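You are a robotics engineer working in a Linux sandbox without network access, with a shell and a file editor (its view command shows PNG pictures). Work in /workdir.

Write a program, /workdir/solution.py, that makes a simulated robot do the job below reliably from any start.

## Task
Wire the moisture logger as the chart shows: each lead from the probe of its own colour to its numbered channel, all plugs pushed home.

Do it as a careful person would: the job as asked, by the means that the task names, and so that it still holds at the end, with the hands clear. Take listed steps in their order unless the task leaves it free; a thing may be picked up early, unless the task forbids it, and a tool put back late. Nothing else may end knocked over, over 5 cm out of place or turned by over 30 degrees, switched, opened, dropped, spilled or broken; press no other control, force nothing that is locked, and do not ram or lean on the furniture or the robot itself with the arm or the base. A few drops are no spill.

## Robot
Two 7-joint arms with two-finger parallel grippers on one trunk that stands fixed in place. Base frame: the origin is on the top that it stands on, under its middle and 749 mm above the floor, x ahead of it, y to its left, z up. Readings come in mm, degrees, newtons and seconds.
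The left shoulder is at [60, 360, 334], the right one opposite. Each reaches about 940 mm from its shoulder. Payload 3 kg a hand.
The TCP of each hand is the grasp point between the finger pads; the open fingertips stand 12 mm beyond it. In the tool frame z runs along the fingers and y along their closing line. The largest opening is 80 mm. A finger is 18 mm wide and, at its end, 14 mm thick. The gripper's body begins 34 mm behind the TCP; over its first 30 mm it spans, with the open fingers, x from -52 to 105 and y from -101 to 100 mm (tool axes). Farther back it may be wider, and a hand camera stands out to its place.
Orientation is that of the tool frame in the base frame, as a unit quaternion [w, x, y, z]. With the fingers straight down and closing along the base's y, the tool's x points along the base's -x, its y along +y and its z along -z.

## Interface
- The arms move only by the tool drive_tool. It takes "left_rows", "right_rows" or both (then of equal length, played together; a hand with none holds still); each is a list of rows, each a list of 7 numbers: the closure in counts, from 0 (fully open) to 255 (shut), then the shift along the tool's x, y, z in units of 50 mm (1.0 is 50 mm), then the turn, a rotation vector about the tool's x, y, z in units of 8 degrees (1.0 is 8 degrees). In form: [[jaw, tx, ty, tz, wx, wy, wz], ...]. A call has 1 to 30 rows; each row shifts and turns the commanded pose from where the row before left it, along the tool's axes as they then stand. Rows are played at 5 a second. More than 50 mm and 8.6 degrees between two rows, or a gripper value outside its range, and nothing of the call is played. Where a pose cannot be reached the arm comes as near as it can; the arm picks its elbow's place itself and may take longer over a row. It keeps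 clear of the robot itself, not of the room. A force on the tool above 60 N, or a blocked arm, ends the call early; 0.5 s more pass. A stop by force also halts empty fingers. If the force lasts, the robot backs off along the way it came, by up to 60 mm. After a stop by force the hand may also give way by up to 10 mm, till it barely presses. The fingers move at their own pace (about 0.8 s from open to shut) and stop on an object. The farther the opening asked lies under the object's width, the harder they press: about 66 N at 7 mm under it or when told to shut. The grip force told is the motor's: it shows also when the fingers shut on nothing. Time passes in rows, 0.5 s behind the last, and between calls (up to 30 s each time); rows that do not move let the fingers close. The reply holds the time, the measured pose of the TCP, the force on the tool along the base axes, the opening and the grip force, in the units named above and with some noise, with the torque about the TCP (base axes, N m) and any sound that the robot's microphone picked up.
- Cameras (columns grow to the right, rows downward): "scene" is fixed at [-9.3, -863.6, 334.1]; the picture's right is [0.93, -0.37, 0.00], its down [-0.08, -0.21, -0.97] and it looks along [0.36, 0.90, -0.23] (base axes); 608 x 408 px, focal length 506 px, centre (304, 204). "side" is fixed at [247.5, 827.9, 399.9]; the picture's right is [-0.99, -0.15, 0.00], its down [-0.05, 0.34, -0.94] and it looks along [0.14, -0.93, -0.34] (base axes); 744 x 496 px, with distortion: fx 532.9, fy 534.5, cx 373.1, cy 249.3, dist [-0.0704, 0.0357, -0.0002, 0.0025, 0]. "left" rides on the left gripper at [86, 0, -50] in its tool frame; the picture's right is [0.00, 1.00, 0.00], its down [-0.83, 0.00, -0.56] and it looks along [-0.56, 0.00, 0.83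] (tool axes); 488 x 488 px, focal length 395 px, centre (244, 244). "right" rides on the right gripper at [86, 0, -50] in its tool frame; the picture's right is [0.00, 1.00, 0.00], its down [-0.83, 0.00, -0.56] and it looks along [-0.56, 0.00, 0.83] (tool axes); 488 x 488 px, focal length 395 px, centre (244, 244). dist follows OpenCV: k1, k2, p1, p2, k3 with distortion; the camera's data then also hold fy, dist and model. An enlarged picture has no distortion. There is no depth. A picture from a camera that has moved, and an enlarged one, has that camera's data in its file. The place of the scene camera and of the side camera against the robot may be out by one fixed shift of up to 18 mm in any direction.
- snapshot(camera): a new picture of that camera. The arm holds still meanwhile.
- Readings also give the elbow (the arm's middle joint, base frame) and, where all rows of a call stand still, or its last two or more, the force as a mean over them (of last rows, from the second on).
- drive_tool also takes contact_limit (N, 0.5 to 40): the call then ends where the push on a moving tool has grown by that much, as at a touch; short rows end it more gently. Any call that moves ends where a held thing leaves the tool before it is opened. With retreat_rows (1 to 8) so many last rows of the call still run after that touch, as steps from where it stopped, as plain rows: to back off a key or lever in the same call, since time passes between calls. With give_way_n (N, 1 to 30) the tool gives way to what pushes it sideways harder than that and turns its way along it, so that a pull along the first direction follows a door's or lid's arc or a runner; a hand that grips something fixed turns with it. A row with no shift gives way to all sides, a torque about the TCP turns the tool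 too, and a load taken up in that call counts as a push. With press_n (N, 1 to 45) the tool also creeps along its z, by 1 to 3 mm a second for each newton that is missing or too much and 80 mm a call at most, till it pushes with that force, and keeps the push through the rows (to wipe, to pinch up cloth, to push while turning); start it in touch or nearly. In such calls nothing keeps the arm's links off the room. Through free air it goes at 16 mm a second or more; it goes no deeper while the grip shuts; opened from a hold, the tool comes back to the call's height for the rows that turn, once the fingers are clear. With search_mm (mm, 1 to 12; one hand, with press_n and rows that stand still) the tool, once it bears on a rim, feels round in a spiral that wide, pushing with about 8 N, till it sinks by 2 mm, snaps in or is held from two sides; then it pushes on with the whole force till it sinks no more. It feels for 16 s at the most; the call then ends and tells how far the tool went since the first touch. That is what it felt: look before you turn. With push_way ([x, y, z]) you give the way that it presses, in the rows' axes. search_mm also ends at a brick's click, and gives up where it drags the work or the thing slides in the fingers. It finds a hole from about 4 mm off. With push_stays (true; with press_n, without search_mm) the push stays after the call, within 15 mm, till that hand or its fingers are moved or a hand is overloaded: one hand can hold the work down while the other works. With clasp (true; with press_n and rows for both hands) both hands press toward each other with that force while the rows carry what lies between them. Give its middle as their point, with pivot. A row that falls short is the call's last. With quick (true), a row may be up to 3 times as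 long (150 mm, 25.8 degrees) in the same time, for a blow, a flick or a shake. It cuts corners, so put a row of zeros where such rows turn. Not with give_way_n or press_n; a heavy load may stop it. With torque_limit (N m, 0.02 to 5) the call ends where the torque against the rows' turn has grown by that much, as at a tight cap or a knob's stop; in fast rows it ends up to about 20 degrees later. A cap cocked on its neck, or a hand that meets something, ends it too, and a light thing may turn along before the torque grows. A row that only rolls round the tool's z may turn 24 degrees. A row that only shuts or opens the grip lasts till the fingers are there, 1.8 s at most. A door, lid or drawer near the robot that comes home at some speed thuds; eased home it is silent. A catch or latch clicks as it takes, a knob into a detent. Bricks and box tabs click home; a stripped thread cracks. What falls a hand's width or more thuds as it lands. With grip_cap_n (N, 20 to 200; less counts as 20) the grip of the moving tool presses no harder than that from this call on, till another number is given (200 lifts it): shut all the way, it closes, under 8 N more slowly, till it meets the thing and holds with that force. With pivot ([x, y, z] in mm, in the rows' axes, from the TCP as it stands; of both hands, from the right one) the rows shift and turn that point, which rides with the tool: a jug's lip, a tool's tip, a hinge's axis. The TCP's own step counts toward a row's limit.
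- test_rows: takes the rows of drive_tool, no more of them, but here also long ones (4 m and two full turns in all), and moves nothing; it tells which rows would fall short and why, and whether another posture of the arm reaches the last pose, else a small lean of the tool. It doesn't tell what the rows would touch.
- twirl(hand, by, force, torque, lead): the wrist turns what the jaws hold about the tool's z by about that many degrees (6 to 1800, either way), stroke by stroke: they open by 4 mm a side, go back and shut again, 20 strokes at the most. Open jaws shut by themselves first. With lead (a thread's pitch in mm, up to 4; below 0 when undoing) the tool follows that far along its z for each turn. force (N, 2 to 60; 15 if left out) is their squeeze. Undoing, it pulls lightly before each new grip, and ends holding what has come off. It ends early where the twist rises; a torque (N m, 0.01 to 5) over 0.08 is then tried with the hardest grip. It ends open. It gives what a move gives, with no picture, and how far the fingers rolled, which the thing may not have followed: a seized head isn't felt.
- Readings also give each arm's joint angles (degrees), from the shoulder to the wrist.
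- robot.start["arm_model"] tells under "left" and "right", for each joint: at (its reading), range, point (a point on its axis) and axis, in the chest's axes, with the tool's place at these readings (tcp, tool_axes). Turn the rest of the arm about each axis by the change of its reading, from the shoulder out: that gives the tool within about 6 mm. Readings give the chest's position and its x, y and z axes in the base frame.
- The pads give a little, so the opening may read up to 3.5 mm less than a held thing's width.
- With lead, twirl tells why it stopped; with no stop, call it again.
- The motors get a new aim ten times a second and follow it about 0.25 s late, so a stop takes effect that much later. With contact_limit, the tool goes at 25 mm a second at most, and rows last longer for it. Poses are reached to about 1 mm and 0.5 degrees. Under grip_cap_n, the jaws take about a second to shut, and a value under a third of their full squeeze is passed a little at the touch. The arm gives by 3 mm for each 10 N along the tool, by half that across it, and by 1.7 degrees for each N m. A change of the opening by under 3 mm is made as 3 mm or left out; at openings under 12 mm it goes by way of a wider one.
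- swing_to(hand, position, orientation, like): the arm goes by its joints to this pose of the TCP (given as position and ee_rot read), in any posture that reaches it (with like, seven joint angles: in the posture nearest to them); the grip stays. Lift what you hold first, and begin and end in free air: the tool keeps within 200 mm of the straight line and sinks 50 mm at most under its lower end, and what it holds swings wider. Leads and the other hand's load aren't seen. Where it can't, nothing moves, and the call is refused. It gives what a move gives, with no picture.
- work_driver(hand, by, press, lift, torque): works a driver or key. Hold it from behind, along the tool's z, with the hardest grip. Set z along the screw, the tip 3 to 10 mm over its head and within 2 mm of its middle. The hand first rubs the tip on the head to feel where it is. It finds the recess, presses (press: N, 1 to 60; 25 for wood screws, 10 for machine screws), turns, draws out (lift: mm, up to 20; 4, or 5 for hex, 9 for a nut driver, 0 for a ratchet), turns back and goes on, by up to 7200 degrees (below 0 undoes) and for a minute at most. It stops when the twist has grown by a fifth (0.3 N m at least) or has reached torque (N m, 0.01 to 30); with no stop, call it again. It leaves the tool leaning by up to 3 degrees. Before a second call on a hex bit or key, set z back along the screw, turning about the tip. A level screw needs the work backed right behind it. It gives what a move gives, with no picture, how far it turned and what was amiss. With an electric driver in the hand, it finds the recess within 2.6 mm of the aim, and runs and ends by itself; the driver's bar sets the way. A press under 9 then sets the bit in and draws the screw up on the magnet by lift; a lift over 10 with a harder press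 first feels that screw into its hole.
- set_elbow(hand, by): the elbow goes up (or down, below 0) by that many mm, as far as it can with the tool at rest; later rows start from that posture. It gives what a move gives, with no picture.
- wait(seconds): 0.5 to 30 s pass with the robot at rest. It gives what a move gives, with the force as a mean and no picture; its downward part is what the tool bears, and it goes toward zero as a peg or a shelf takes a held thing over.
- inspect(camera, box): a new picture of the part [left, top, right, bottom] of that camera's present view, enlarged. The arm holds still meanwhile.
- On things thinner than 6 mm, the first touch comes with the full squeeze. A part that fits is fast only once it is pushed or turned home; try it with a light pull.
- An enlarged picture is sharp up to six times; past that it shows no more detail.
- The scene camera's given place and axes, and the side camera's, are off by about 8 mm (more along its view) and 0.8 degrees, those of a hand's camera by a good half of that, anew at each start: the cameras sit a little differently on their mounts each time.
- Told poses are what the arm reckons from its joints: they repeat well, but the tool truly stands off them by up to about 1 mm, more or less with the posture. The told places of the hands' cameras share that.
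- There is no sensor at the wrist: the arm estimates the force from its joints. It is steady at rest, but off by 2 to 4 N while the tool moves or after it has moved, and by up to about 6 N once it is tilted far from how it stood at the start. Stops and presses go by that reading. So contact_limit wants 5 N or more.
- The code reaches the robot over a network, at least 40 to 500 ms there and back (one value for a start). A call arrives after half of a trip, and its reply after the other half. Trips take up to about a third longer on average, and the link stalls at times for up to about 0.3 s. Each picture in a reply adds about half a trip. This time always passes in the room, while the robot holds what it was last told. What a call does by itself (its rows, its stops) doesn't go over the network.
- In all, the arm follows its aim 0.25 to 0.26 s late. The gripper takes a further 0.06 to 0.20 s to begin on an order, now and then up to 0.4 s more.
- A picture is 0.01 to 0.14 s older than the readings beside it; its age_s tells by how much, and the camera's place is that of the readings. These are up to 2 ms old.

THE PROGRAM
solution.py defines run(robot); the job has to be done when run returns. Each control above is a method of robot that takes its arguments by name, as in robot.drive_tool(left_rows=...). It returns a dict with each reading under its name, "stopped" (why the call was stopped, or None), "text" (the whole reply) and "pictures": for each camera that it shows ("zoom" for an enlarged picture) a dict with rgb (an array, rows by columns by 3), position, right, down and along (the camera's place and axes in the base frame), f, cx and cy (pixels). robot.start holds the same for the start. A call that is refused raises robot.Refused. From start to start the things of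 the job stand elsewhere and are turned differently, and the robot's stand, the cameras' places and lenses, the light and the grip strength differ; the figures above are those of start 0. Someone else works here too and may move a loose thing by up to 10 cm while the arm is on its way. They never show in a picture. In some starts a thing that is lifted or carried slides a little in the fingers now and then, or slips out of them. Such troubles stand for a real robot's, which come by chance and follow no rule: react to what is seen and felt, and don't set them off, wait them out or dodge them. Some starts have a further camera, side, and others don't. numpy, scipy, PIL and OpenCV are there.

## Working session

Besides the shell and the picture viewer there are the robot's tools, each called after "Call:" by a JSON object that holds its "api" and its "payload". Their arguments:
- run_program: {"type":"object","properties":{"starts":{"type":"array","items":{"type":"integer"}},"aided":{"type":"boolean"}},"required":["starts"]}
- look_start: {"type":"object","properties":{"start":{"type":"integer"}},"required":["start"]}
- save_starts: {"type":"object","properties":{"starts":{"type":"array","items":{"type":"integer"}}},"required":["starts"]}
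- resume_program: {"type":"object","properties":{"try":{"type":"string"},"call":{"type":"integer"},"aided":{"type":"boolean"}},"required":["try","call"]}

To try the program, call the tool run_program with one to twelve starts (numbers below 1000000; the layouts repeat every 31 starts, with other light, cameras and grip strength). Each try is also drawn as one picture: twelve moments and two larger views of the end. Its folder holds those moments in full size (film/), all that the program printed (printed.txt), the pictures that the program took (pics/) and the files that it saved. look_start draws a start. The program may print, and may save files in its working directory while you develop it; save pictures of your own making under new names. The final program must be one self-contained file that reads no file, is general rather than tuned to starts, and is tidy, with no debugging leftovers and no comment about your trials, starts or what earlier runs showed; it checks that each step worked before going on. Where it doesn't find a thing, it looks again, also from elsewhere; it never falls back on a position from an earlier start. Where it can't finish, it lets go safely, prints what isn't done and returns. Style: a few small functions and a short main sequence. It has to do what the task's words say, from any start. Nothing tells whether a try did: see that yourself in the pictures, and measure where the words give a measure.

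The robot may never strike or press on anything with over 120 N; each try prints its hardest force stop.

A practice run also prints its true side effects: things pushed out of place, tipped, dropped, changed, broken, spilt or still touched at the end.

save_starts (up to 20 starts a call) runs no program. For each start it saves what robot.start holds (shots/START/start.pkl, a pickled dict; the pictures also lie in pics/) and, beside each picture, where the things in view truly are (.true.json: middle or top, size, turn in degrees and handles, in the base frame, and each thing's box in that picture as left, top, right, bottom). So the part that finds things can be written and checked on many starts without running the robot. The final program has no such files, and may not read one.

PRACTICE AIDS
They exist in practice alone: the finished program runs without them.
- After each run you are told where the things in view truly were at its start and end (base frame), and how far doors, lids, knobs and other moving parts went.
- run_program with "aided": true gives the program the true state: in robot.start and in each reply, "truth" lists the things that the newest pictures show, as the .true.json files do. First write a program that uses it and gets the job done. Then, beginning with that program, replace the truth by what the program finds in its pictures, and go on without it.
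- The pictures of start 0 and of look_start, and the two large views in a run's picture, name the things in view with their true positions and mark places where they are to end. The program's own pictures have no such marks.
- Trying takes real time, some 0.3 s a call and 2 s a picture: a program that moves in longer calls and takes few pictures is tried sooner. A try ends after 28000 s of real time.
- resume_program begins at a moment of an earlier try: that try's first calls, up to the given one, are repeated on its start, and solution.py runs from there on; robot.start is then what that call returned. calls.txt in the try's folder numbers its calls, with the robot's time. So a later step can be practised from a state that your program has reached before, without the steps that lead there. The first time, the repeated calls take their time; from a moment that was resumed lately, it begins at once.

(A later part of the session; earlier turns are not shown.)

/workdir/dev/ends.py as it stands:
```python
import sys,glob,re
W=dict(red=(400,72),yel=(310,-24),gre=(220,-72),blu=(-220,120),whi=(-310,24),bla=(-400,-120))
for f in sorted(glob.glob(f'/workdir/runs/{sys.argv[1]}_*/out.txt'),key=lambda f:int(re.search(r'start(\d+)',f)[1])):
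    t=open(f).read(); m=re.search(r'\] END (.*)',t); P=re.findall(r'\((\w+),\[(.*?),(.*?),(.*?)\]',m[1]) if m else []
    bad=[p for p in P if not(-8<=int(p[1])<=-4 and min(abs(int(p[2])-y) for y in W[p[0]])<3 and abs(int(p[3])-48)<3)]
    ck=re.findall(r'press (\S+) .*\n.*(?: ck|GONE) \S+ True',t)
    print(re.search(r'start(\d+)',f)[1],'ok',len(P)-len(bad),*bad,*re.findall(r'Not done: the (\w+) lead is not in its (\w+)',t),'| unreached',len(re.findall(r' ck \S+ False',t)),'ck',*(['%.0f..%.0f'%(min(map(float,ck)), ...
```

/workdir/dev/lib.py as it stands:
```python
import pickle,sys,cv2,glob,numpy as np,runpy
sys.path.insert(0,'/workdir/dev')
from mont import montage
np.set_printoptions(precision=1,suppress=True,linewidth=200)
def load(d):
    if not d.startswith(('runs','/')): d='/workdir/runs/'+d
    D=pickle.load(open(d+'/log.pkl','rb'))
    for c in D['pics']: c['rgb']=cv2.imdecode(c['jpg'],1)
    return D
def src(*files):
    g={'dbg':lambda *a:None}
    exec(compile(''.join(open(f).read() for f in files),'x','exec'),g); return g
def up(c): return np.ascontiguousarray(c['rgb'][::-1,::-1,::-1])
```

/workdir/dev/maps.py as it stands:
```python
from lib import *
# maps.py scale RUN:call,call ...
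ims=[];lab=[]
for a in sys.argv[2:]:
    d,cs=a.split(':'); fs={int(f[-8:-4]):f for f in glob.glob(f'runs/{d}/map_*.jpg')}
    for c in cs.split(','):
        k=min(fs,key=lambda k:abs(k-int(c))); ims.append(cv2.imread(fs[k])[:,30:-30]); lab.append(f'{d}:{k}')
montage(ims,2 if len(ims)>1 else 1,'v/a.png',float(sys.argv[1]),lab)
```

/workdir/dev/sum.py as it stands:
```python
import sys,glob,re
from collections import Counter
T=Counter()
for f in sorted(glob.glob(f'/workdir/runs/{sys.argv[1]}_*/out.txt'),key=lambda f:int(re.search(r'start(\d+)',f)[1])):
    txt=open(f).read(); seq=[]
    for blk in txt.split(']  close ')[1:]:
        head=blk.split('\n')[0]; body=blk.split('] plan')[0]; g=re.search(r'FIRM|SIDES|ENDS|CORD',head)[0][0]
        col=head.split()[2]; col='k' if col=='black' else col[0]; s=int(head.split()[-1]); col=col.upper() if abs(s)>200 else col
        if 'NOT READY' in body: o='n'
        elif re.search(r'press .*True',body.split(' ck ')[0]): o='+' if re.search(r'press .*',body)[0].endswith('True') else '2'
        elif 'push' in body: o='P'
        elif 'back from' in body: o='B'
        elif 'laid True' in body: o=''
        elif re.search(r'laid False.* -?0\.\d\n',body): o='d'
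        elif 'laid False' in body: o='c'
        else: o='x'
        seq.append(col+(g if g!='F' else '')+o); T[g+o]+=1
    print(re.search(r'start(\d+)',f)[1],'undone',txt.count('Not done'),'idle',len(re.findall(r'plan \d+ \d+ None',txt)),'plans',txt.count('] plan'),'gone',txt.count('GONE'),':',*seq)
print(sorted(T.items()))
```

Call:
{"api": "run_program", "payload": {"starts": [26,27,28,29,30,34,36,32,41,48,51,56], "aided": true}}

```text
start 26: the program ran to its end; ended at 2647 s after 1182 calls; force stops 0; side effects: none; picture: runs/029_start26/film.png
truly, at the start (base frame, mm): red lead middle [318.0, -12.0, -4.0]; red plug middle [335.0, 232.0, 1.0], turned 161.0 degrees; red plug middle [323.0, -254.0, 1.0], turned 158.0 degrees; yellow lead middle [157.0, 82.0, -4.0]; yellow plug middle [243.0, 298.0, 1.0], turned 117.0 degrees; yellow plug middle [178.0, -180.0, 1.0], turned -2.0 degrees; green lead middle [355.0, -41.0, -1.0]; green plug middle [441.0, 146.0, 1.0], turned 111.0 degrees; green plug middle [414.0, -293.0, 1.0], turned 9.0 degrees; blue lead middle [288.0, -30.0, -2.0]; blue plug middle [277.0, 234.0, 1.0], turned -166.0 degrees; blue plug middle [267.0, -294.0, 1.0], turned -7.0 degrees; white lead middle [381.0, -28.0, -4.0]; white plug middle [353.0, 234.0, 1.0], turned 3.0 degrees; white plug middle [381.0, -294.0, 1.0], turned -179.0 degrees; black lead middle [255.0, 81.0, -4.0]
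truly, at the end (base frame, mm): red lead middle [354.0, 218.0, 14.0]; red plug middle [468.0, 382.0, 42.0], turned -90.0 degrees; red plug middle [472.0, 54.0, 42.0], turned 123.0 degrees; yellow lead middle [356.0, 124.0, 19.0]; yellow plug middle [469.0, 292.0, 42.0], turned -88.0 degrees; yellow plug middle [473.0, -42.0, 42.0], turned -56.0 degrees; green lead middle [351.0, 51.0, 12.0]; green plug middle [470.0, 202.0, 42.0], turned 89.0 degrees; green plug middle [474.0, -90.0, 42.0], turned 91.0 degrees; blue lead middle [359.0, -63.0, 16.0]; blue plug middle [471.0, 102.0, 42.0], turned 20.0 degrees; blue plug middle [473.0, -238.0, 42.0], turned 43.0 degrees; white lead middle [360.0, -160.0, 16.0]; white plug middle [473.0, 6.0, 42.0], turned -89.0 degrees; white plug middle [476.0, -328.0, 42.0], turned -89.0 degrees; black lead middle [429.0, -251.0, 34.0]

start 27: the program ran to its end; ended at 2971 s after 1562 calls; force stops 0; side effects: mp black lead b is still touched; picture: runs/029_start27/film.png
truly, at the start (base frame, mm): red lead middle [285.0, -88.0, -3.0]; red plug middle [265.0, 156.0, 1.0], turned 3.0 degrees; red plug middle [292.0, -345.0, 1.0], turned -163.0 degrees; yellow lead middle [212.0, -173.0, -2.0]; yellow plug middle [107.0, 65.0, 1.0], turned 37.0 degrees; yellow plug middle [232.0, -435.0, 1.0], turned -175.0 degrees; green lead middle [396.0, -96.0, -4.0]; green plug middle [385.0, 146.0, 1.0], turned -146.0 degrees; green plug middle [393.0, -329.0, 1.0], turned 42.0 degrees; blue lead middle [273.0, -40.0, -3.0]; blue plug middle [268.0, 204.0, 1.0], turned -137.0 degrees; blue plug middle [267.0, -295.0, 1.0], turned 16.0 degrees; white lead middle [356.0, -107.0, -2.0]; white plug middle [320.0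, 153.0, 1.0], turned 8.0 degrees; white plug middle [320.0, -368.0, 1.0], turned 167.0 degrees; black lead middle [206.0, -8.0, -3.0]
truly, at the end (base frame, mm): red lead middle [336.0, 148.0, 19.0]; red plug middle [423.0, 330.0, 42.0], turned -88.0 degrees; red plug middle [432.0, 2.0, 42.0], turned -88.0 degrees; yellow lead middle [591.0, 336.0, 17.0]; yellow plug middle [548.0, 187.0, 28.0], turned 36.0 degrees; yellow plug middle [750.0, 338.0, 1.0], turned -48.0 degrees; green lead middle [339.0, -19.0, 15.0]; green plug middle [428.0, 150.0, 42.0], turned -88.0 degrees; green plug middle [436.0, -142.0, 42.0], turned -88.0 degrees; blue lead middle [325.0, -121.0, 18.0]; blue plug middle [431.0, 50.0, 42.0], turned 91.0 degrees; blue plug middle [440.0, -290.0, 42.0], turned 93.0 degrees; white lead middle [365.0, -193.0, 15.0]; white plug middle [433.0, -46.0, 42.0], turned 91.0 degrees; white plug middle [442.0, -380.0, 42.0], turned 91.0 degrees; black lead middle [227.0, -136.0, 11.0]

start 28: the program ran to its end; ended at 2902 s after 1263 calls; force stops 1, the hardest at 60 N; side effects: none; picture: runs/029_start28/film.png
truly, at the start (base frame, mm): red lead middle [307.0, -81.0, -3.0]; red plug middle [343.0, 179.0, -1.0], turned -11.0 degrees; red plug middle [334.0, -344.0, -1.0], turned -175.0 degrees; yellow lead middle [232.0, 47.0, -5.0]; yellow plug middle [236.0, 308.0, -1.0], turned -165.0 degrees; yellow plug middle [189.0, -214.0, -1.0], turned 2.0 degrees; green lead middle [437.0, -95.0, -5.0]; green plug middle [458.0, 172.0, -1.0], turned 180.0 degrees; green plug middle [433.0, -359.0, -1.0], turned 5.0 degrees; blue lead middle [301.0, -87.0, -5.0]; blue plug middle [311.0, 181.0, -1.0], turned 177.0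 degrees; blue plug middle [292.0, -355.0, -1.0], turned -2.0 degrees; white lead middle [376.0, -136.0, -5.0]; white plug middle [377.0, 126.0, -1.0], turned -21.0 degrees; white plug middle [427.0, -397.0, -1.0], turned -159.0 degrees; black lead middle [230.0, 73.0, -3.0]
truly, at the end (base frame, mm): red lead middle [380.0, 148.0, 14.0]; red plug middle [502.0, 308.0, 40.0], turned -91.0 degrees; red plug middle [491.0, -19.0, 40.0], turned -92.0 degrees; yellow lead middle [378.0, 55.0, 18.0]; yellow plug middle [499.0, 218.0, 40.0], turned -90.0 degrees; yellow plug middle [488.0, -116.0, 40.0], turned 129.0 degrees; green lead middle [369.0, -17.0, 10.0]; green plug middle [496.0, 128.0, 40.0], turned 86.0 degrees; green plug middle [486.0, -163.0, 41.0], turned 88.0 degrees; blue lead middle [374.0, -137.0, 17.0]; blue plug middle [493.0, 28.0, 40.0], turned 83.0 degrees; blue plug middle [481.0, -311.0, 40.0], turned -93.0 degrees; white lead middle [369.0, -237.0, 15.0]; white plug middle [490.0, -68.0, 40.0], turned -92.0 degrees; white plug middle [478.0, -401.0, 41.0], turned -92.0 degrees; black lead middle [357.0, -353.0, 14.0]

start 29: the program ran to its end; ended at 1994 s after 904 calls; force stops 0; side effects: none; picture: runs/029_start29/film.png
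truly, at the start (base frame, mm): red lead middle [331.0, 14.0, 0.0]; red plug middle [282.0, 229.0, 4.0], turned -48.0 degrees; red plug middle [324.0, -204.0, 4.0], turned 137.0 degrees; yellow lead middle [207.0, 2.0, 1.0]; yellow plug middle [170.0, 262.0, 4.0], turned -178.0 degrees; yellow plug middle [233.0, -258.0, 4.0], turned -9.0 degrees; green lead middle [428.0, -161.0, 2.0]; green plug middle [375.0, 99.0, 4.0], turned -162.0 degrees; green plug middle [455.0, -424.0, 4.0], turned 10.0 degrees; blue lead middle [278.0, -195.0, 0.0]; blue plug middle [240.0, 70.0, 4.0], turned -172.0 degrees; blue plug middle [318.0, -460.0, 4.0], turned 9.0 degrees; white lead middle [415.0, 4.0, 0.0]; white plug middle [386.0, 270.0, 4.0], turned 7.0 degrees; white plug middle [443.0, -263.0, 4.0], turned -174.0 degrees; black lead middle [189.0, -116.0, 0.0]
truly, at the end (base frame, mm): red lead middle [328.0, 137.0, 17.0]; red plug middle [425.0, 317.0, 45.0], turned -83.0 degrees; red plug middle [463.0, -9.0, 45.0], turned -84.0 degrees; yellow lead middle [341.0, 48.0, 19.0]; yellow plug middle [435.0, 227.0, 45.0], turned -86.0 degrees; yellow plug middle [474.0, -104.0, 45.0], turned -87.0 degrees; green lead middle [359.0, -46.0, 15.0]; green plug middle [446.0, 138.0, 45.0], turned -87.0 degrees; green plug middle [480.0, -152.0, 45.0], turned 100.0 degrees; blue lead middle [364.0, -142.0, 19.0]; blue plug middle [458.0, 38.0, 45.0], turned 37.0 degrees; blue plug middle [497.0, -299.0, 45.0], turned -83.0 degrees; white lead middle [376.0, -227.0, 18.0]; white plug middle [469.0, -57.0, 45.0], turned -81.0 degrees; white plug middle [508.0, -388.0, 45.0], turned -84.0 degrees; black lead middle [257.0, -249.0, 10.0]

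start 30: the program ran to its end; ended at 2671 s after 1081 calls; force stops 0; side effects: none; picture: runs/029_start30/film.png
truly, at the start (base frame, mm): red lead middle [383.0, -86.0, -2.0]; red plug middle [354.0, 172.0, 2.0], turned -3.0 degrees; red plug middle [370.0, -336.0, 2.0], turned 152.0 degrees; yellow lead middle [222.0, -207.0, -2.0]; yellow plug middle [134.0, 22.0, 2.0], turned -135.0 degrees; yellow plug middle [285.0, -441.0, 2.0], turned 46.0 degrees; green lead middle [437.0, -142.0, -2.0]; green plug middle [450.0, 120.0, 2.0], turned 173.0 degrees; green plug middle [449.0, -385.0, 2.0], turned -15.0 degrees; blue lead middle [298.0, -103.0, -2.0]; blue plug middle [317.0, 161.0, 2.0], turned 167.0 degrees; blue plug middle [327.0, -359.0, 3.0], turned -4.0 degrees; white lead middle [444.0, -58.0, 2.0]; white plug middle [421.0, 205.0, 2.0], turned 3.0 degrees; white plug middle [403.0, -319.0, 2.0], turned 169.0 degrees; black lead middle [262.0, -44.0, -2.0]
truly, at the end (base frame, mm): red lead middle [408.0, 114.0, 22.0]; red plug middle [499.0, 291.0, 43.0], turned 91.0 degrees; red plug middle [503.0, -38.0, 44.0], turned -86.0 degrees; yellow lead middle [388.0, 32.0, 19.0]; yellow plug middle [504.0, -133.0, 44.0], turned -90.0 degrees; green lead middle [416.0, -40.0, 17.0]; green plug middle [501.0, 110.0, 43.0], turned -90.0 degrees; green plug middle [504.0, -181.0, 44.0], turned -90.0 degrees; blue lead middle [395.0, -166.0, 16.0]; blue plug middle [502.0, 10.0, 44.0], turned 91.0 degrees; blue plug middle [506.0, -329.0, 44.0], turned 89.0 degrees; white lead middle [396.0, -241.0, 20.0]; white plug middle [503.0, -85.0, 43.0], turned 92.0 degrees; white plug middle [507.0, -420.0, 44.0], turned -89.0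 degrees; black lead middle [378.0, -368.0, 17.0]; black plug middle [505.0, -230.0, 44.0], turned -91.0 degrees

start 34: the program ran to its end; ended at 2089 s after 993 calls; force stops 0; side effects: none; picture: runs/029_start34/film.png
truly, at the start (base frame, mm): red lead middle [437.0, -8.0, 3.0]; red plug middle [413.0, 245.0, 6.0], turned -15.0 degrees; red plug middle [482.0, -263.0, 6.0], turned 176.0 degrees; yellow lead middle [265.0, -222.0, 2.0]; yellow plug middle [268.0, 45.0, 6.0], turned -2.0 degrees; yellow plug middle [238.0, -487.0, 6.0], turned 169.0 degrees; green lead middle [405.0, -157.0, 2.0]; green plug middle [428.0, 104.0, 6.0], turned 165.0 degrees; green plug middle [370.0, -418.0, 6.0], turned -19.0 degrees; blue lead middle [313.0, -49.0, 2.0]; blue plug middle [346.0, 186.0, 6.0], turned -44.0 degrees; blue plug middle [296.0, -295.0, 6.0], turned 165.0 degrees; white lead middle [412.0, -158.0, 2.0]; white plug middle [359.0, 104.0, 6.0], turned -170.0 degrees; white plug middle [466.0, -414.0, 6.0], turned -5.0 degrees; black lead middle [236.0, -18.0, 2.0]
truly, at the end (base frame, mm): red lead middle [354.0, 111.0, 17.0]; red plug middle [459.0, 286.0, 47.0], turned -16.0 degrees; red plug middle [477.0, -42.0, 47.0], turned 95.0 degrees; yellow lead middle [393.0, 2.0, 31.0]; yellow plug middle [464.0, 196.0, 47.0], turned 93.0 degrees; yellow plug middle [482.0, -138.0, 47.0], turned -86.0 degrees; green lead middle [361.0, -62.0, 20.0]; green plug middle [469.0, 106.0, 47.0], turned -87.0 degrees; green plug middle [485.0, -186.0, 47.0], turned -87.0 degrees; blue lead middle [376.0, -152.0, 26.0]; blue plug middle [474.0, 6.0, 47.0], turned -86.0 degrees; blue plug middle [493.0, -333.0, 47.0], turned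 -87.0 degrees; white lead middle [387.0, -264.0, 15.0]; white plug middle [480.0, -90.0, 47.0], turned -84.0 degrees; white plug middle [498.0, -423.0, 47.0], turned 102.0 degrees; black lead middle [291.0, -351.0, 13.0]

start 36: the program ran to its end; ended at 2877 s after 1195 calls; force stops 1, the hardest at 60 N; side effects: none; picture: runs/029_start36/film.png
truly, at the start (base frame, mm): red lead middle [448.0, -111.0, 1.0]; red plug middle [461.0, 156.0, 5.0], turned 0.0 degrees; red plug middle [444.0, -379.0, 5.0], turned -178.0 degrees; yellow lead middle [193.0, 95.0, 1.0]; yellow plug middle [238.0, 326.0, 5.0], turned -141.0 degrees; yellow plug middle [142.0, -146.0, 5.0], turned 21.0 degrees; green lead middle [417.0, 4.0, 1.0]; green plug middle [474.0, 254.0, 5.0], turned 148.0 degrees; green plug middle [409.0, -262.0, 5.0], turned -4.0 degrees; blue lead middle [299.0, -4.0, 1.0]; blue plug middle [345.0, 230.0, 5.0], turned 133.0 degrees; blue plug middle [254.0, -250.0, 5.0], turned -33.0 degrees; white lead middle [344.0, -106.0, 1.0]; white plug middle [328.0, 151.0, 5.0], turned 9.0 degrees; white plug middle [345.0, -351.0, 5.0], turned -139.0 degrees; black lead middle [270.0, 127.0, 2.0]
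truly, at the end (base frame, mm): red lead middle [383.0, 188.0, 22.0]; red plug middle [495.0, 362.0, 47.0], turned -92.0 degrees; red plug middle [476.0, 35.0, 46.0], turned -94.0 degrees; yellow lead middle [366.0, 114.0, 23.0]; yellow plug middle [490.0, 272.0, 46.0], turned 81.0 degrees; yellow plug middle [471.0, -61.0, 46.0], turned 88.0 degrees; green lead middle [354.0, 43.0, 16.0]; green plug middle [485.0, 183.0, 46.0], turned -93.0 degrees; green plug middle [468.0, -109.0, 47.0], turned -93.0 degrees; blue lead middle [356.0, -80.0, 23.0]; blue plug middle [479.0, 83.0, 46.0], turned -91.0 degrees; blue plug middle [460.0, -257.0, 47.0], turned -93.0 degrees; white lead middle [349.0, -172.0, 22.0]; white plug middle [474.0, -13.0, 46.0], turned -93.0 degrees; white plug middle [455.0, -346.0, 47.0], turned -93.0 degrees; black lead middle [337.0, -286.0, 20.0]

start 32: the program ran to its end; ended at 5708 s after 2156 calls; force stops 1, the hardest at 60 N; side effects: none; picture: runs/029_start32/film.png
truly, at the start (base frame, mm): red lead middle [331.0, 157.0, -2.0]; red plug middle [534.0, 326.0, 3.0], turned -54.0 degrees; red plug middle [134.0, -19.0, 3.0], turned 122.0 degrees; yellow lead middle [222.0, 251.0, -2.0]; yellow plug middle [370.0, 449.0, 3.0], turned 168.0 degrees; yellow plug middle [-12.0, 148.0, 3.0], turned -60.0 degrees; green lead middle [363.0, 32.0, -2.0]; green plug middle [536.0, 229.0, 3.0], turned 126.0 degrees; green plug middle [145.0, -93.0, 3.0], turned -89.0 degrees; blue lead middle [393.0, 261.0, -1.0]; blue plug middle [606.0, 424.0, 3.0], turned -51.0 degrees; blue plug middle [167.0, 118.0, 3.0], turned 118.0 degrees; white lead middle [434.0, 142.0, -2.0]; white plug middle [643.0, 305.0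, 3.0], turned -62.0 degrees; white plug middle [223.0, -18.0, 3.0], turned 116.0 degrees; black lead middle [261.0, 155.0, -2.0]
truly, at the end (base frame, mm): red lead middle [524.0, 238.0, 33.0]; red plug middle [732.0, 318.0, 44.0], turned -136.0 degrees; red plug middle [494.0, 93.0, 44.0], turned -134.0 degrees; yellow lead middle [469.0, 193.0, 37.0]; yellow plug middle [667.0, 256.0, 44.0], turned 45.0 degrees; yellow plug middle [425.0, 27.0, 44.0], turned 43.0 degrees; green lead middle [409.0, 169.0, 18.0]; green plug middle [602.0, 195.0, 44.0], turned -137.0 degrees; green plug middle [390.0, -6.0, 44.0], turned -137.0 degrees; blue lead middle [365.0, 93.0, 37.0]; blue plug middle [529.0, 126.0, 44.0], turned 46.0 degrees; blue plug middle [282.0, -108.0, 44.0], turned 43.0 degrees; white lead middle [263.0, 29.0, 17.0]; white plug middle [460.0, 60.0, 44.0], turned 42.0 degrees; white plug middle [217.0, -170.0, 44.0], turned 44.0 degrees; black lead middle [350.0, 161.0, 17.0]

start 41: the program ran to its end; ended at 3059 s after 1402 calls; force stops 0; side effects: none; picture: runs/029_start41/film.png
truly, at the start (base frame, mm): red lead middle [421.0, 210.0, -2.0]; red plug middle [556.0, 411.0, 3.0], turned 15.0 degrees; red plug middle [221.0, 33.0, 3.0], turned 138.0 degrees; yellow lead middle [337.0, 314.0, 1.0]; yellow plug middle [481.0, 505.0, 3.0], turned 124.0 degrees; yellow plug middle [177.0, 153.0, 3.0], turned -89.0 degrees; green lead middle [326.0, -15.0, -1.0]; green plug middle [525.0, 155.0, 3.0], turned 144.0 degrees; green plug middle [148.0, -199.0, 3.0], turned 111.0 degrees; blue lead middle [299.0, 152.0, -1.0]; blue plug middle [460.0, 354.0, 3.0], turned 157.0 degrees; blue plug middle [141.0, -52.0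, 3.0], turned -29.0 degrees; white lead middle [407.0, 72.0, 0.0]; white plug middle [571.0, 270.0, 3.0], turned -34.0 degrees; white plug middle [177.0, -47.0, 3.0], turned 116.0 degrees; black lead middle [220.0, 115.0, -2.0]
truly, at the end (base frame, mm): red lead middle [518.0, 290.0, 18.0]; red plug middle [726.0, 344.0, 44.0], turned -119.0 degrees; red plug middle [498.0, 108.0, 44.0], turned 46.0 degrees; yellow lead middle [466.0, 239.0, 22.0]; yellow plug middle [663.0, 279.0, 44.0], turned 48.0 degrees; yellow plug middle [432.0, 39.0, 44.0], turned 47.0 degrees; green lead middle [425.0, 193.0, 15.0]; green plug middle [601.0, 214.0, 44.0], turned 46.0 degrees; green plug middle [398.0, 4.0, 44.0], turned 46.0 degrees; blue lead middle [336.0, 99.0, 15.0]; blue plug middle [531.0, 142.0, 44.0], turned 43.0 degrees; blue plug middle [296.0, -103.0, 44.0], turned 46.0 degrees; white lead middle [324.0, 22.0, 22.0]; white plug middle [465.0, 73.0, 44.0], turned 45.0 degrees; white plug middle [233.0, -167.0, 44.0], turned 46.0 degrees; black lead middle [213.0, -37.0, 20.0]

start 48: the program ran to its end; ended at 2776 s after 1264 calls; force stops 1, the hardest at 60 N; side effects: none; picture: runs/029_start48/film.png
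truly, at the start (base frame, mm): red lead middle [281.0, -84.0, -2.0]; red plug middle [341.0, 151.0, 2.0], turned -61.0 degrees; red plug middle [377.0, -321.0, 2.0], turned -126.0 degrees; yellow lead middle [188.0, 11.0, -3.0]; yellow plug middle [198.0, 268.0, 2.0], turned 176.0 degrees; yellow plug middle [182.0, -250.0, 2.0], turned 24.0 degrees; green lead middle [467.0, -110.0, -3.0]; green plug middle [444.0, 143.0, 2.0], turned -155.0 degrees; green plug middle [479.0, -360.0, 2.0], turned 27.0 degrees; blue lead middle [313.0, -64.0, -3.0]; blue plug middle [294.0, 203.0, 2.0], turned -176.0 degrees; blue plug middle [335.0, -331.0, 2.0], turned 5.0 degrees; white lead middle [423.0, 53.0, -3.0]; white plug middle [437.0, 314.0, 2.0], turned -16.0 degrees; white plug middle [373.0, -192.0, 2.0], turned 140.0 degrees; black lead middle [231.0, -114.0, -2.0]
truly, at the end (base frame, mm): red lead middle [366.0, 175.0, 16.0]; red plug middle [470.0, 349.0, 43.0], turned -85.0 degrees; red plug middle [495.0, 22.0, 43.0], turned -86.0 degrees; yellow lead middle [375.0, 86.0, 19.0]; yellow plug middle [477.0, 260.0, 43.0], turned -84.0 degrees; yellow plug middle [502.0, -73.0, 43.0], turned -94.0 degrees; green lead middle [381.0, -5.0, 17.0]; green plug middle [484.0, 170.0, 43.0], turned -86.0 degrees; green plug middle [506.0, -121.0, 43.0], turned 96.0 degrees; blue lead middle [390.0, -110.0, 20.0]; blue plug middle [491.0, 70.0, 43.0], turned -84.0 degrees; blue plug middle [517.0, -269.0, 43.0], turned -106.0 degrees; white lead middle [398.0, -194.0, 18.0]; white plug middle [499.0, -26.0, 43.0], turned 92.0 degrees; white plug middle [524.0, -359.0, 43.0], turned -86.0 degrees; black lead middle [393.0, -316.0, 17.0]

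start 51: the program ran to its end; ended at 3978 s after 1823 calls; force stops 0; side effects: none; picture: runs/029_start51/film.png
truly, at the start (base frame, mm): red lead middle [452.0, -137.0, -5.0]; red plug middle [433.0, 129.0, -1.0], turned 3.0 degrees; red plug middle [423.0, -394.0, -1.0], turned 154.0 degrees; yellow lead middle [154.0, -187.0, -5.0]; yellow plug middle [70.0, 64.0, -1.0], turned -175.0 degrees; yellow plug middle [208.0, -445.0, -1.0], turned 20.0 degrees; green lead middle [399.0, -22.0, -4.0]; green plug middle [370.0, 231.0, -1.0], turned 153.0 degrees; green plug middle [449.0, -282.0, -1.0], turned 8.0 degrees; blue lead middle [392.0, -244.0, -5.0]; blue plug middle [427.0, 21.0, -1.0], turned 167.0 degrees; blue plug middle [361.0, -510.0, -1.0], turned -7.0 degrees; white lead middle [314.0, -110.0, -5.0]; white plug middle [367.0, 149.0, -1.0], turned -3.0 degrees; white plug middle [323.0, -363.0, -1.0], turned -146.0 degrees; black lead middle [239.0, -67.0, -5.0]
truly, at the end (base frame, mm): red lead middle [341.0, 81.0, 12.0]; red plug middle [448.0, 255.0, 40.0], turned -87.0 degrees; red plug middle [465.0, -73.0, 40.0], turned -89.0 degrees; yellow lead middle [346.0, -11.0, 15.0]; yellow plug middle [453.0, 165.0, 40.0], turned -82.0 degrees; yellow plug middle [470.0, -168.0, 40.0], turned -88.0 degrees; green lead middle [341.0, -83.0, 12.0]; green plug middle [458.0, 75.0, 40.0], turned -86.0 degrees; green plug middle [472.0, -217.0, 40.0], turned -87.0 degrees; blue lead middle [360.0, -202.0, 14.0]; blue plug middle [463.0, -25.0, 40.0], turned -68.0 degrees; blue plug middle [480.0, -364.0, 40.0], turned 94.0 degrees; white lead middle [361.0, -291.0, 14.0]; white plug middle [468.0, -121.0, 40.0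], turned -88.0 degrees; white plug middle [485.0, -454.0, 40.0], turned -87.0 degrees; black lead middle [371.0, -397.0, 16.0]

start 56: the program ran to its end; ended at 3484 s after 1575 calls; force stops 0; side effects: none; picture: runs/029_start56/film.png
truly, at the start (base frame, mm): red lead middle [337.0, -140.0, -2.0]; red plug middle [322.0, 126.0, 2.0], turned 0.0 degrees; red plug middle [369.0, -405.0, 2.0], turned -175.0 degrees; yellow lead middle [153.0, 10.0, -2.0]; yellow plug middle [181.0, 261.0, 2.0], turned 148.0 degrees; yellow plug middle [128.0, -237.0, 2.0], turned -45.0 degrees; green lead middle [387.0, 52.0, -2.0]; green plug middle [442.0, 302.0, 2.0], turned 152.0 degrees; green plug middle [425.0, -204.0, 2.0], turned -4.0 degrees; blue lead middle [249.0, -38.0, -2.0]; blue plug middle [219.0, 197.0, 2.0], turned 137.0 degrees; blue plug middle [272.0, -282.0, 2.0], turned -28.0 degrees; white lead middle [341.0, 1.0, -2.0]; white plug middle [362.0, 267.0, 2.0], turned 177.0 degrees; white plug middle [331.0, -267.0, 2.0], turned 2.0 degrees; black lead middle [266.0, 48.0, -3.0]
truly, at the end (base frame, mm): red lead middle [376.0, 162.0, 16.0]; red plug middle [470.0, 351.0, 43.0], turned 87.0 degrees; red plug middle [459.0, 24.0, 43.0], turned 88.0 degrees; yellow lead middle [347.0, 101.0, 20.0]; yellow plug middle [467.0, 261.0, 43.0], turned -93.0 degrees; yellow plug middle [456.0, -72.0, 43.0], turned -92.0 degrees; green lead middle [341.0, 8.0, 12.0]; green plug middle [464.0, 172.0, 43.0], turned -90.0 degrees; green plug middle [455.0, -120.0, 43.0], turned 88.0 degrees; blue lead middle [341.0, -96.0, 21.0]; blue plug middle [461.0, 72.0, 43.0], turned 86.0 degrees; blue plug middle [450.0, -268.0, 43.0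], turned 91.0 degrees; white lead middle [336.0, -191.0, 17.0]; white plug middle [458.0, -24.0, 43.0], turned -92.0 degrees; white plug middle [447.0, -358.0, 43.0], turned -92.0 degrees; black lead middle [325.0, -312.0, 16.0]
```

```bash
cd /workdir; python3 dev/sum.py 029; python3 dev/ends.py 029; grep -c HOOKED runs/029_*/out.txt | sed 's/runs.029_start//; s/.out.txt//' | xargs; grep -ho "order.*" runs/029_*/out.txt | xargs; grep -c thud runs/029_*/trace.txt | sed 's/runs.029_start//; s/.trace.txt//' | xargs
```

```text
26 undone 0 idle 0 plans 20 gone 0 : RE wE G+ gE g+ rS w+ W+ kS r+ RE R+ k+ K+ b+ BP yE y+ YE Y+
27 undone 3 idle 40 plans 75 gone 0 : RS wE GE gE G+ gE g+ rS w+ Wn Wn Wn WS Wx WS Wn W+ bS rEn rC rSn rS r+ R+ b+ BE B+ k+ yEc yE yS yE yS yE yCc yS YCn YCn YC
28 undone 0 idle 0 plans 22 gone 0 : RE wS GE G+ gE g+ rE w+ WEx WEx WE W+ r+ R+ b+ B+ k+ KS KE K+ y+ Y+
29 undone 1 idle 18 plans 37 gone 0 : rS gE wE w+ WEc WE W+ g+ GE G+ r+ RE R+ b+ B+ y+ YSn YC Y+ k+
30 undone 0 idle 0 plans 21 gone 0 : gE GE G+ g+ rE wE w+ W+ r+ R+ b+ B+ k+ KS K+ yS yS yE y+ YE Y+
32 undone 1 idle 11 plans 76 gone 0 : rS WS gS k+ KCc wE w+ WE WE W+ g+ GE G+ bS r2 R+ b+ BE B+ ySn ySn ySn yCc y+ Y+ KS KS KE KS KE KE KS KE KCc KCc KEx KS KS KS KEx KS KSn KS KEx KEx KS KS KEx KE KS KS KC KE KE KS KSc KEn KEn KEn KS KEx KS KEx KS KE KSn KS KS KEn KEn KEn
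34 undone 1 idle 18 plans 42 gone 0 : bS wE GE R+ rE r+ gE WE W+ wE w+ gSx gE g+ G+ bE b+ BE B+ yE y+ YE Y+ k+
36 undone 0 idle 0 plans 20 gone 0 : wS bS kS GE rE r+ RE R+ G+ gE g+ wE w+ W+ b+ B+ k+ K+ y+ Y+
41 undone 0 idle 0 plans 28 gone 0 : rS BE WS gE k+ KC K+ wE GE GS G+ gE wS g+ rE w+ WSc WE WS W+ R+ rEx rC r+ B+ b+ y+ Y+
48 undone 0 idle 0 plans 23 gone 0 : RS gE g+ GE G+ rS wEx wE wS w+ WE W+ r+ R+ B+ b+ k+ K+ yEx yC y+ YEn YSn YE Y+
51 undone 0 idle 0 plans 27 gone 1 : wE bE rE r+ RE R+ gE g+ G+ WS BE BS B+ bE b+ w+ W+ k+ KE KE KS KP yCc y+ Y+ KC K+
56 undone 0 idle 0 plans 33 gone 0 : RS gE g+ GE G+ kS wS rEx rCc r+ RS R+ W+ wEc wEc wSc wB wB wEx wE w+ k+ KSn KS K+ b+ BE B+ ySn yC yn yn yn yE y+ YC Y+
[('C', 10), ('Cc', 7), ('Cn', 2), ('E', 86), ('Ec', 4), ('En', 8), ('Ex', 14), ('F+', 136), ('F2', 1), ('FB', 2), ('FP', 2), ('Fn', 7), ('Fx', 1), ('S', 60), ('Sc', 3), ('Sn', 10), ('Sx', 1)]
26 ok 9 ('blu', '-9', '-220', '48') | unreached 1 ck -16..-10 resnap 0
27 ok 8 ('yel', '320', '400', '7') ('yel', '114', '254', '34') ('black', 'probe') ('yellow', 'probe') ('yellow', 'channel') | unreached 0 ck resnap 0
28 ok 10 | unreached 0 ck -17..-7 resnap 0
29 ok 10 ('black', 'probe') | unreached 0 ck resnap 0
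30 ok 10 | unreached 0 ck -18..-8 resnap 0
32 ok 10 ('black', 'probe') | unreached 0 ck resnap 0
34 ok 10 ('black', 'probe') | unreached 0 ck resnap 0
36 ok 10 | unreached 0 ck -14..-4 resnap 0
41 ok 10 | unreached 0 ck -17..-7 resnap 0
48 ok 10 | unreached 0 ck -13..-8 resnap 0
51 ok 9 ('red', '-9', '400', '47') | unreached 0 ck -18..1 resnap 0
56 ok 10 | unreached 0 ck -19..-8 resnap 0
26:0 27:0 28:0 29:0 30:0 32:0 34:0 36:0 41:0 48:0 51:0 56:1
order gwrkby order gwrbky order gwrbky order wgrbyk order gwrbky order kwgrby order rwgbyk order rgwbky order kgwrby order gwrbky order rgbwky order grwkby
26:0 27:1 28:0 29:1 30:0 32:1 34:0 36:0 41:0 48:0 51:0 56:0
```

```bash
cd /workdir && for s in 27 29 34; do grep -n -m1 "None" runs/029_start$s/out.txt; grep "close.*black" runs/029_start$s/out.txt | head -2; done; grep -A3 "close.*black" runs/029_start32/out.txt | head -16; grep -m2 None runs/029_start32/out.txt; echo; grep -A8 "close.*blue.*sock -220" runs/029_start26/out.txt | head -8; grep -B1 "ck -220" runs/029_start26/out.txt;  grep -A4 "close.*red.*FIRM.*sock 400" runs/029_start51/out.txt | head -8; grep -B1 -E "ck (399|400)|GONE" runs/029_start51/out.txt; grep -A8 "close.*black.*FIRM.*sock -400" runs/029_start51/out.txt | head -22
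```

```text
114:[864 1813s p135] plan 9 3 None
[825 1715s p131]  close 8 4 black (-226,325,96) FIRM  right lean 16 flip 0 cost 1.0 -> (-59,-120) sock -120
94:[719 1653s p117] plan 11 1 None
[692 1574s p113]  close 10 2 black (-256,211,83) FIRM  right lean 16 flip 0 cost 0.2 -> (-59,-120) sock -120
112:[807 1846s p142] plan 11 0 None
[779 1766s p138]  close 10 2 black (-254,364,99) FIRM  right lean 16 flip 0 cost 0.8 -> (-59,-120) sock -120
[180 395s p37]  close 0 12 black (-227,205,94) FIRM  left lean 8 flip 180 cost 0.5 -> (-59,-120) sock -120
[187 412s p37]   took [ 0.2 -0.1 -0.1] 12.7
[192 445s p38]   push [-9.   0.1  0.9]
[200 460s p38]   press -1.5 [-28.  -0.   2.] True
--
[222 508s p42]  close 1 11 black (-193,-321,-90) BY_CORD 105 left lean 0 flip 0 cost 4.9 -> (-207,-115) sock -400
[229 528s p42]   took [ 0.3 -0.4 -0.3] 2.9
[233 548s p43]   laid False [1.4 1.1 6.5] 2.9
[247 578s p47] plan 1 10 None
--
[1075 2518s p180]  close 11 1 black (-201,-20,-28) BY_SIDES  right lean 0 flip 180 cost 2.0 -> (-245,0) sock -400
[1082 2541s p180]   took [-0.5 -0.1 -1. ] 12.7
[1085 2552s p181]   laid True [-0.3  0.2  0.8] 12.7
[1098 2583s p184] plan 11 1 black (-247,-3,-42) BY_SIDES  right lean 16 flip 0 cost 2.2 -> (-290,-20) sock -400
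[1102 2597s p185]  close 11 1 black (-244,-3,-42) BY_SIDES  right lean 16 flip 0 cost 2.2 -> (-290,0) sock -400
[1109 2620s p185]   took [-0.6 -1.2 -1.1] 12.9
[247 578s p47] plan 1 10 None
[257 596s p50] plan 1 11 None

[648 1468s p99]  close 9 3 blue (-217,-290,-127) FIRM  left lean 16 flip 0 cost 0.7 -> (-59,-220) sock -220
[655 1484s p99]   took [ 0.2 -0.1  0.3] 12.5
[660 1504s p100]   push [-11.6  -0.2   0.6]
[674 1528s p100]   press -4.7 [-51.   4.   3.] False
[703 1576s p100]   press -16.6 [-49.   2.   0.] False
[727 1623s p103] plan 10 2 yellow (-315,-141,-65) BY_ENDS  left lean 18 flip 0 cost 3.0 -> (-290,-100) sock -24
[731 1632s p104]  close 10 2 yellow (-313,-141,-64) BY_ENDS  left lean 18 flip 0 cost 3.0 -> (-290,-100) sock -24
[738 1650s p104]   took [-0.2 -0.9  0.2] 32.6
[625 1424s p95]   press -3.3 [-22.  -2.   2.] True
[643 1458s p98] plan 9 3 blue (-217,-290,-127) FIRM  left lean 16 flip 0 cost 0.7 -> (-59,-220) sock -220
[648 1468s p99]  close 9 3 blue (-217,-290,-127) FIRM  left lean 16 flip 0 cost 0.7 -> (-59,-220) sock -220
[271 524s p47]  close 1 11 red (-114,400,86) FIRM  right lean 0 flip 0 cost 0.0 -> (-59,400) sock 400
[278 539s p47]   took [-1.1  0.8  0.4] 12.5
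[283 562s p48]   push [-12.5  -0.2   0.7]
[294 580s p48]   press -3.6 [-32.   0.   2.] True
[315 619s p51] plan 2 10 green (-33,-114,-79) BY_ENDS  right lean 34 flip 180 cost 3.4 -> (-140,0) sock -72
[215 403s p38]   press -1.6 [-47.   1.  -0.] True
[238 446s p41] plan 1 11 red (-46,485,74) BY_ENDS  left lean 0 flip 180 cost 3.0 -> (-125,440) sock 400
[242 454s p42]  close 1 11 red (-47,484,75) BY_ENDS  left lean 0 flip 180 cost 3.0 -> (-125,380) sock 400
--
[252 485s p43]   laid True [-0.4 -0.1 -0.4] 32.8
[266 513s p46] plan 1 11 red (-114,400,85) FIRM  right lean 0 flip 0 cost 0.0 -> (-59,400) sock 400
[271 524s p47]  close 1 11 red (-114,400,86) FIRM  right lean 0 flip 0 cost 0.0 -> (-59,400) sock 400
--
[1075 2417s p148]   press -12.9 [-44.  -4.   3.] False
[1085 2433s p148]   ck 400 True 5.2
--
[1212 2697s p148]   press 0.6 [-1. -0. -2.] False
[1212 2697s p148] GONE -399 True 6.4
--
[1489 3295s p158]   press -8.4 [-42.  -1.   2.] False
[1499 3311s p158]   ck 400 True 6.4
[886 1966s p130]  close 9 3 black (-165,36,-16) FIRM  right lean -16 flip 0 cost 1.0 -> (-52,-400) sock -400
[893 1980s p130]   took [0.8 0.3 0.1] 12.8
[898 2033s p131]   push [-29.1  -2.1   4.8]
[901 2041s p132]   push [-2.1 -2.9 12.2]
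[909 2054s p132]   press -4.9 [-49.   0.   5.] False
[928 2085s p132]   press 1.9 [-2. -0.  0.] False
[941 2110s p135] plan 10 2 yellow (-314,-277,-90) BY_CORD 240 left lean 0 flip 0 cost 6.6 -> (-158,124) sock -24
[946 2122s p136]  close 10 2 yellow (-314,-277,-90) BY_CORD 240 left lean 0 flip 0 cost 6.6 -> (-158,124) sock -24
[953 2141s p136]   took [ 0.1 -0.6 -0. ] 3.2
--
[1436 3178s p157]  close 11 1 black (-129,-414,-24) FIRM  right lean -16 flip 0 cost 0.2 -> (-59,-400) sock -400
[1443 3191s p157]   took [-0.1 -0.5  0.1] 12.5
[1448 3216s p158]   push [-9.5 -0.2  0.7]
[1458 3233s p158]   press -0.4 [-28.  -1.   0.] True
[1489 3295s p158]   press -8.4 [-42.  -1.   2.] False
[1499 3311s p158]   ck 400 True 6.4
[1518 3354s p158]   press -12.9 [-43.  -0.   2.] False
[1526 3367s p158]   ck 219 True 5.8
[1546 3410s p158]   press -10.5 [-45.  -0.   5.] False
```

```bash
cd /workdir && python3 dev/maps.py 0.62 029_start27:825,864 029_start29:692,719 029_start34:779,807
```

```text
(no output)
```

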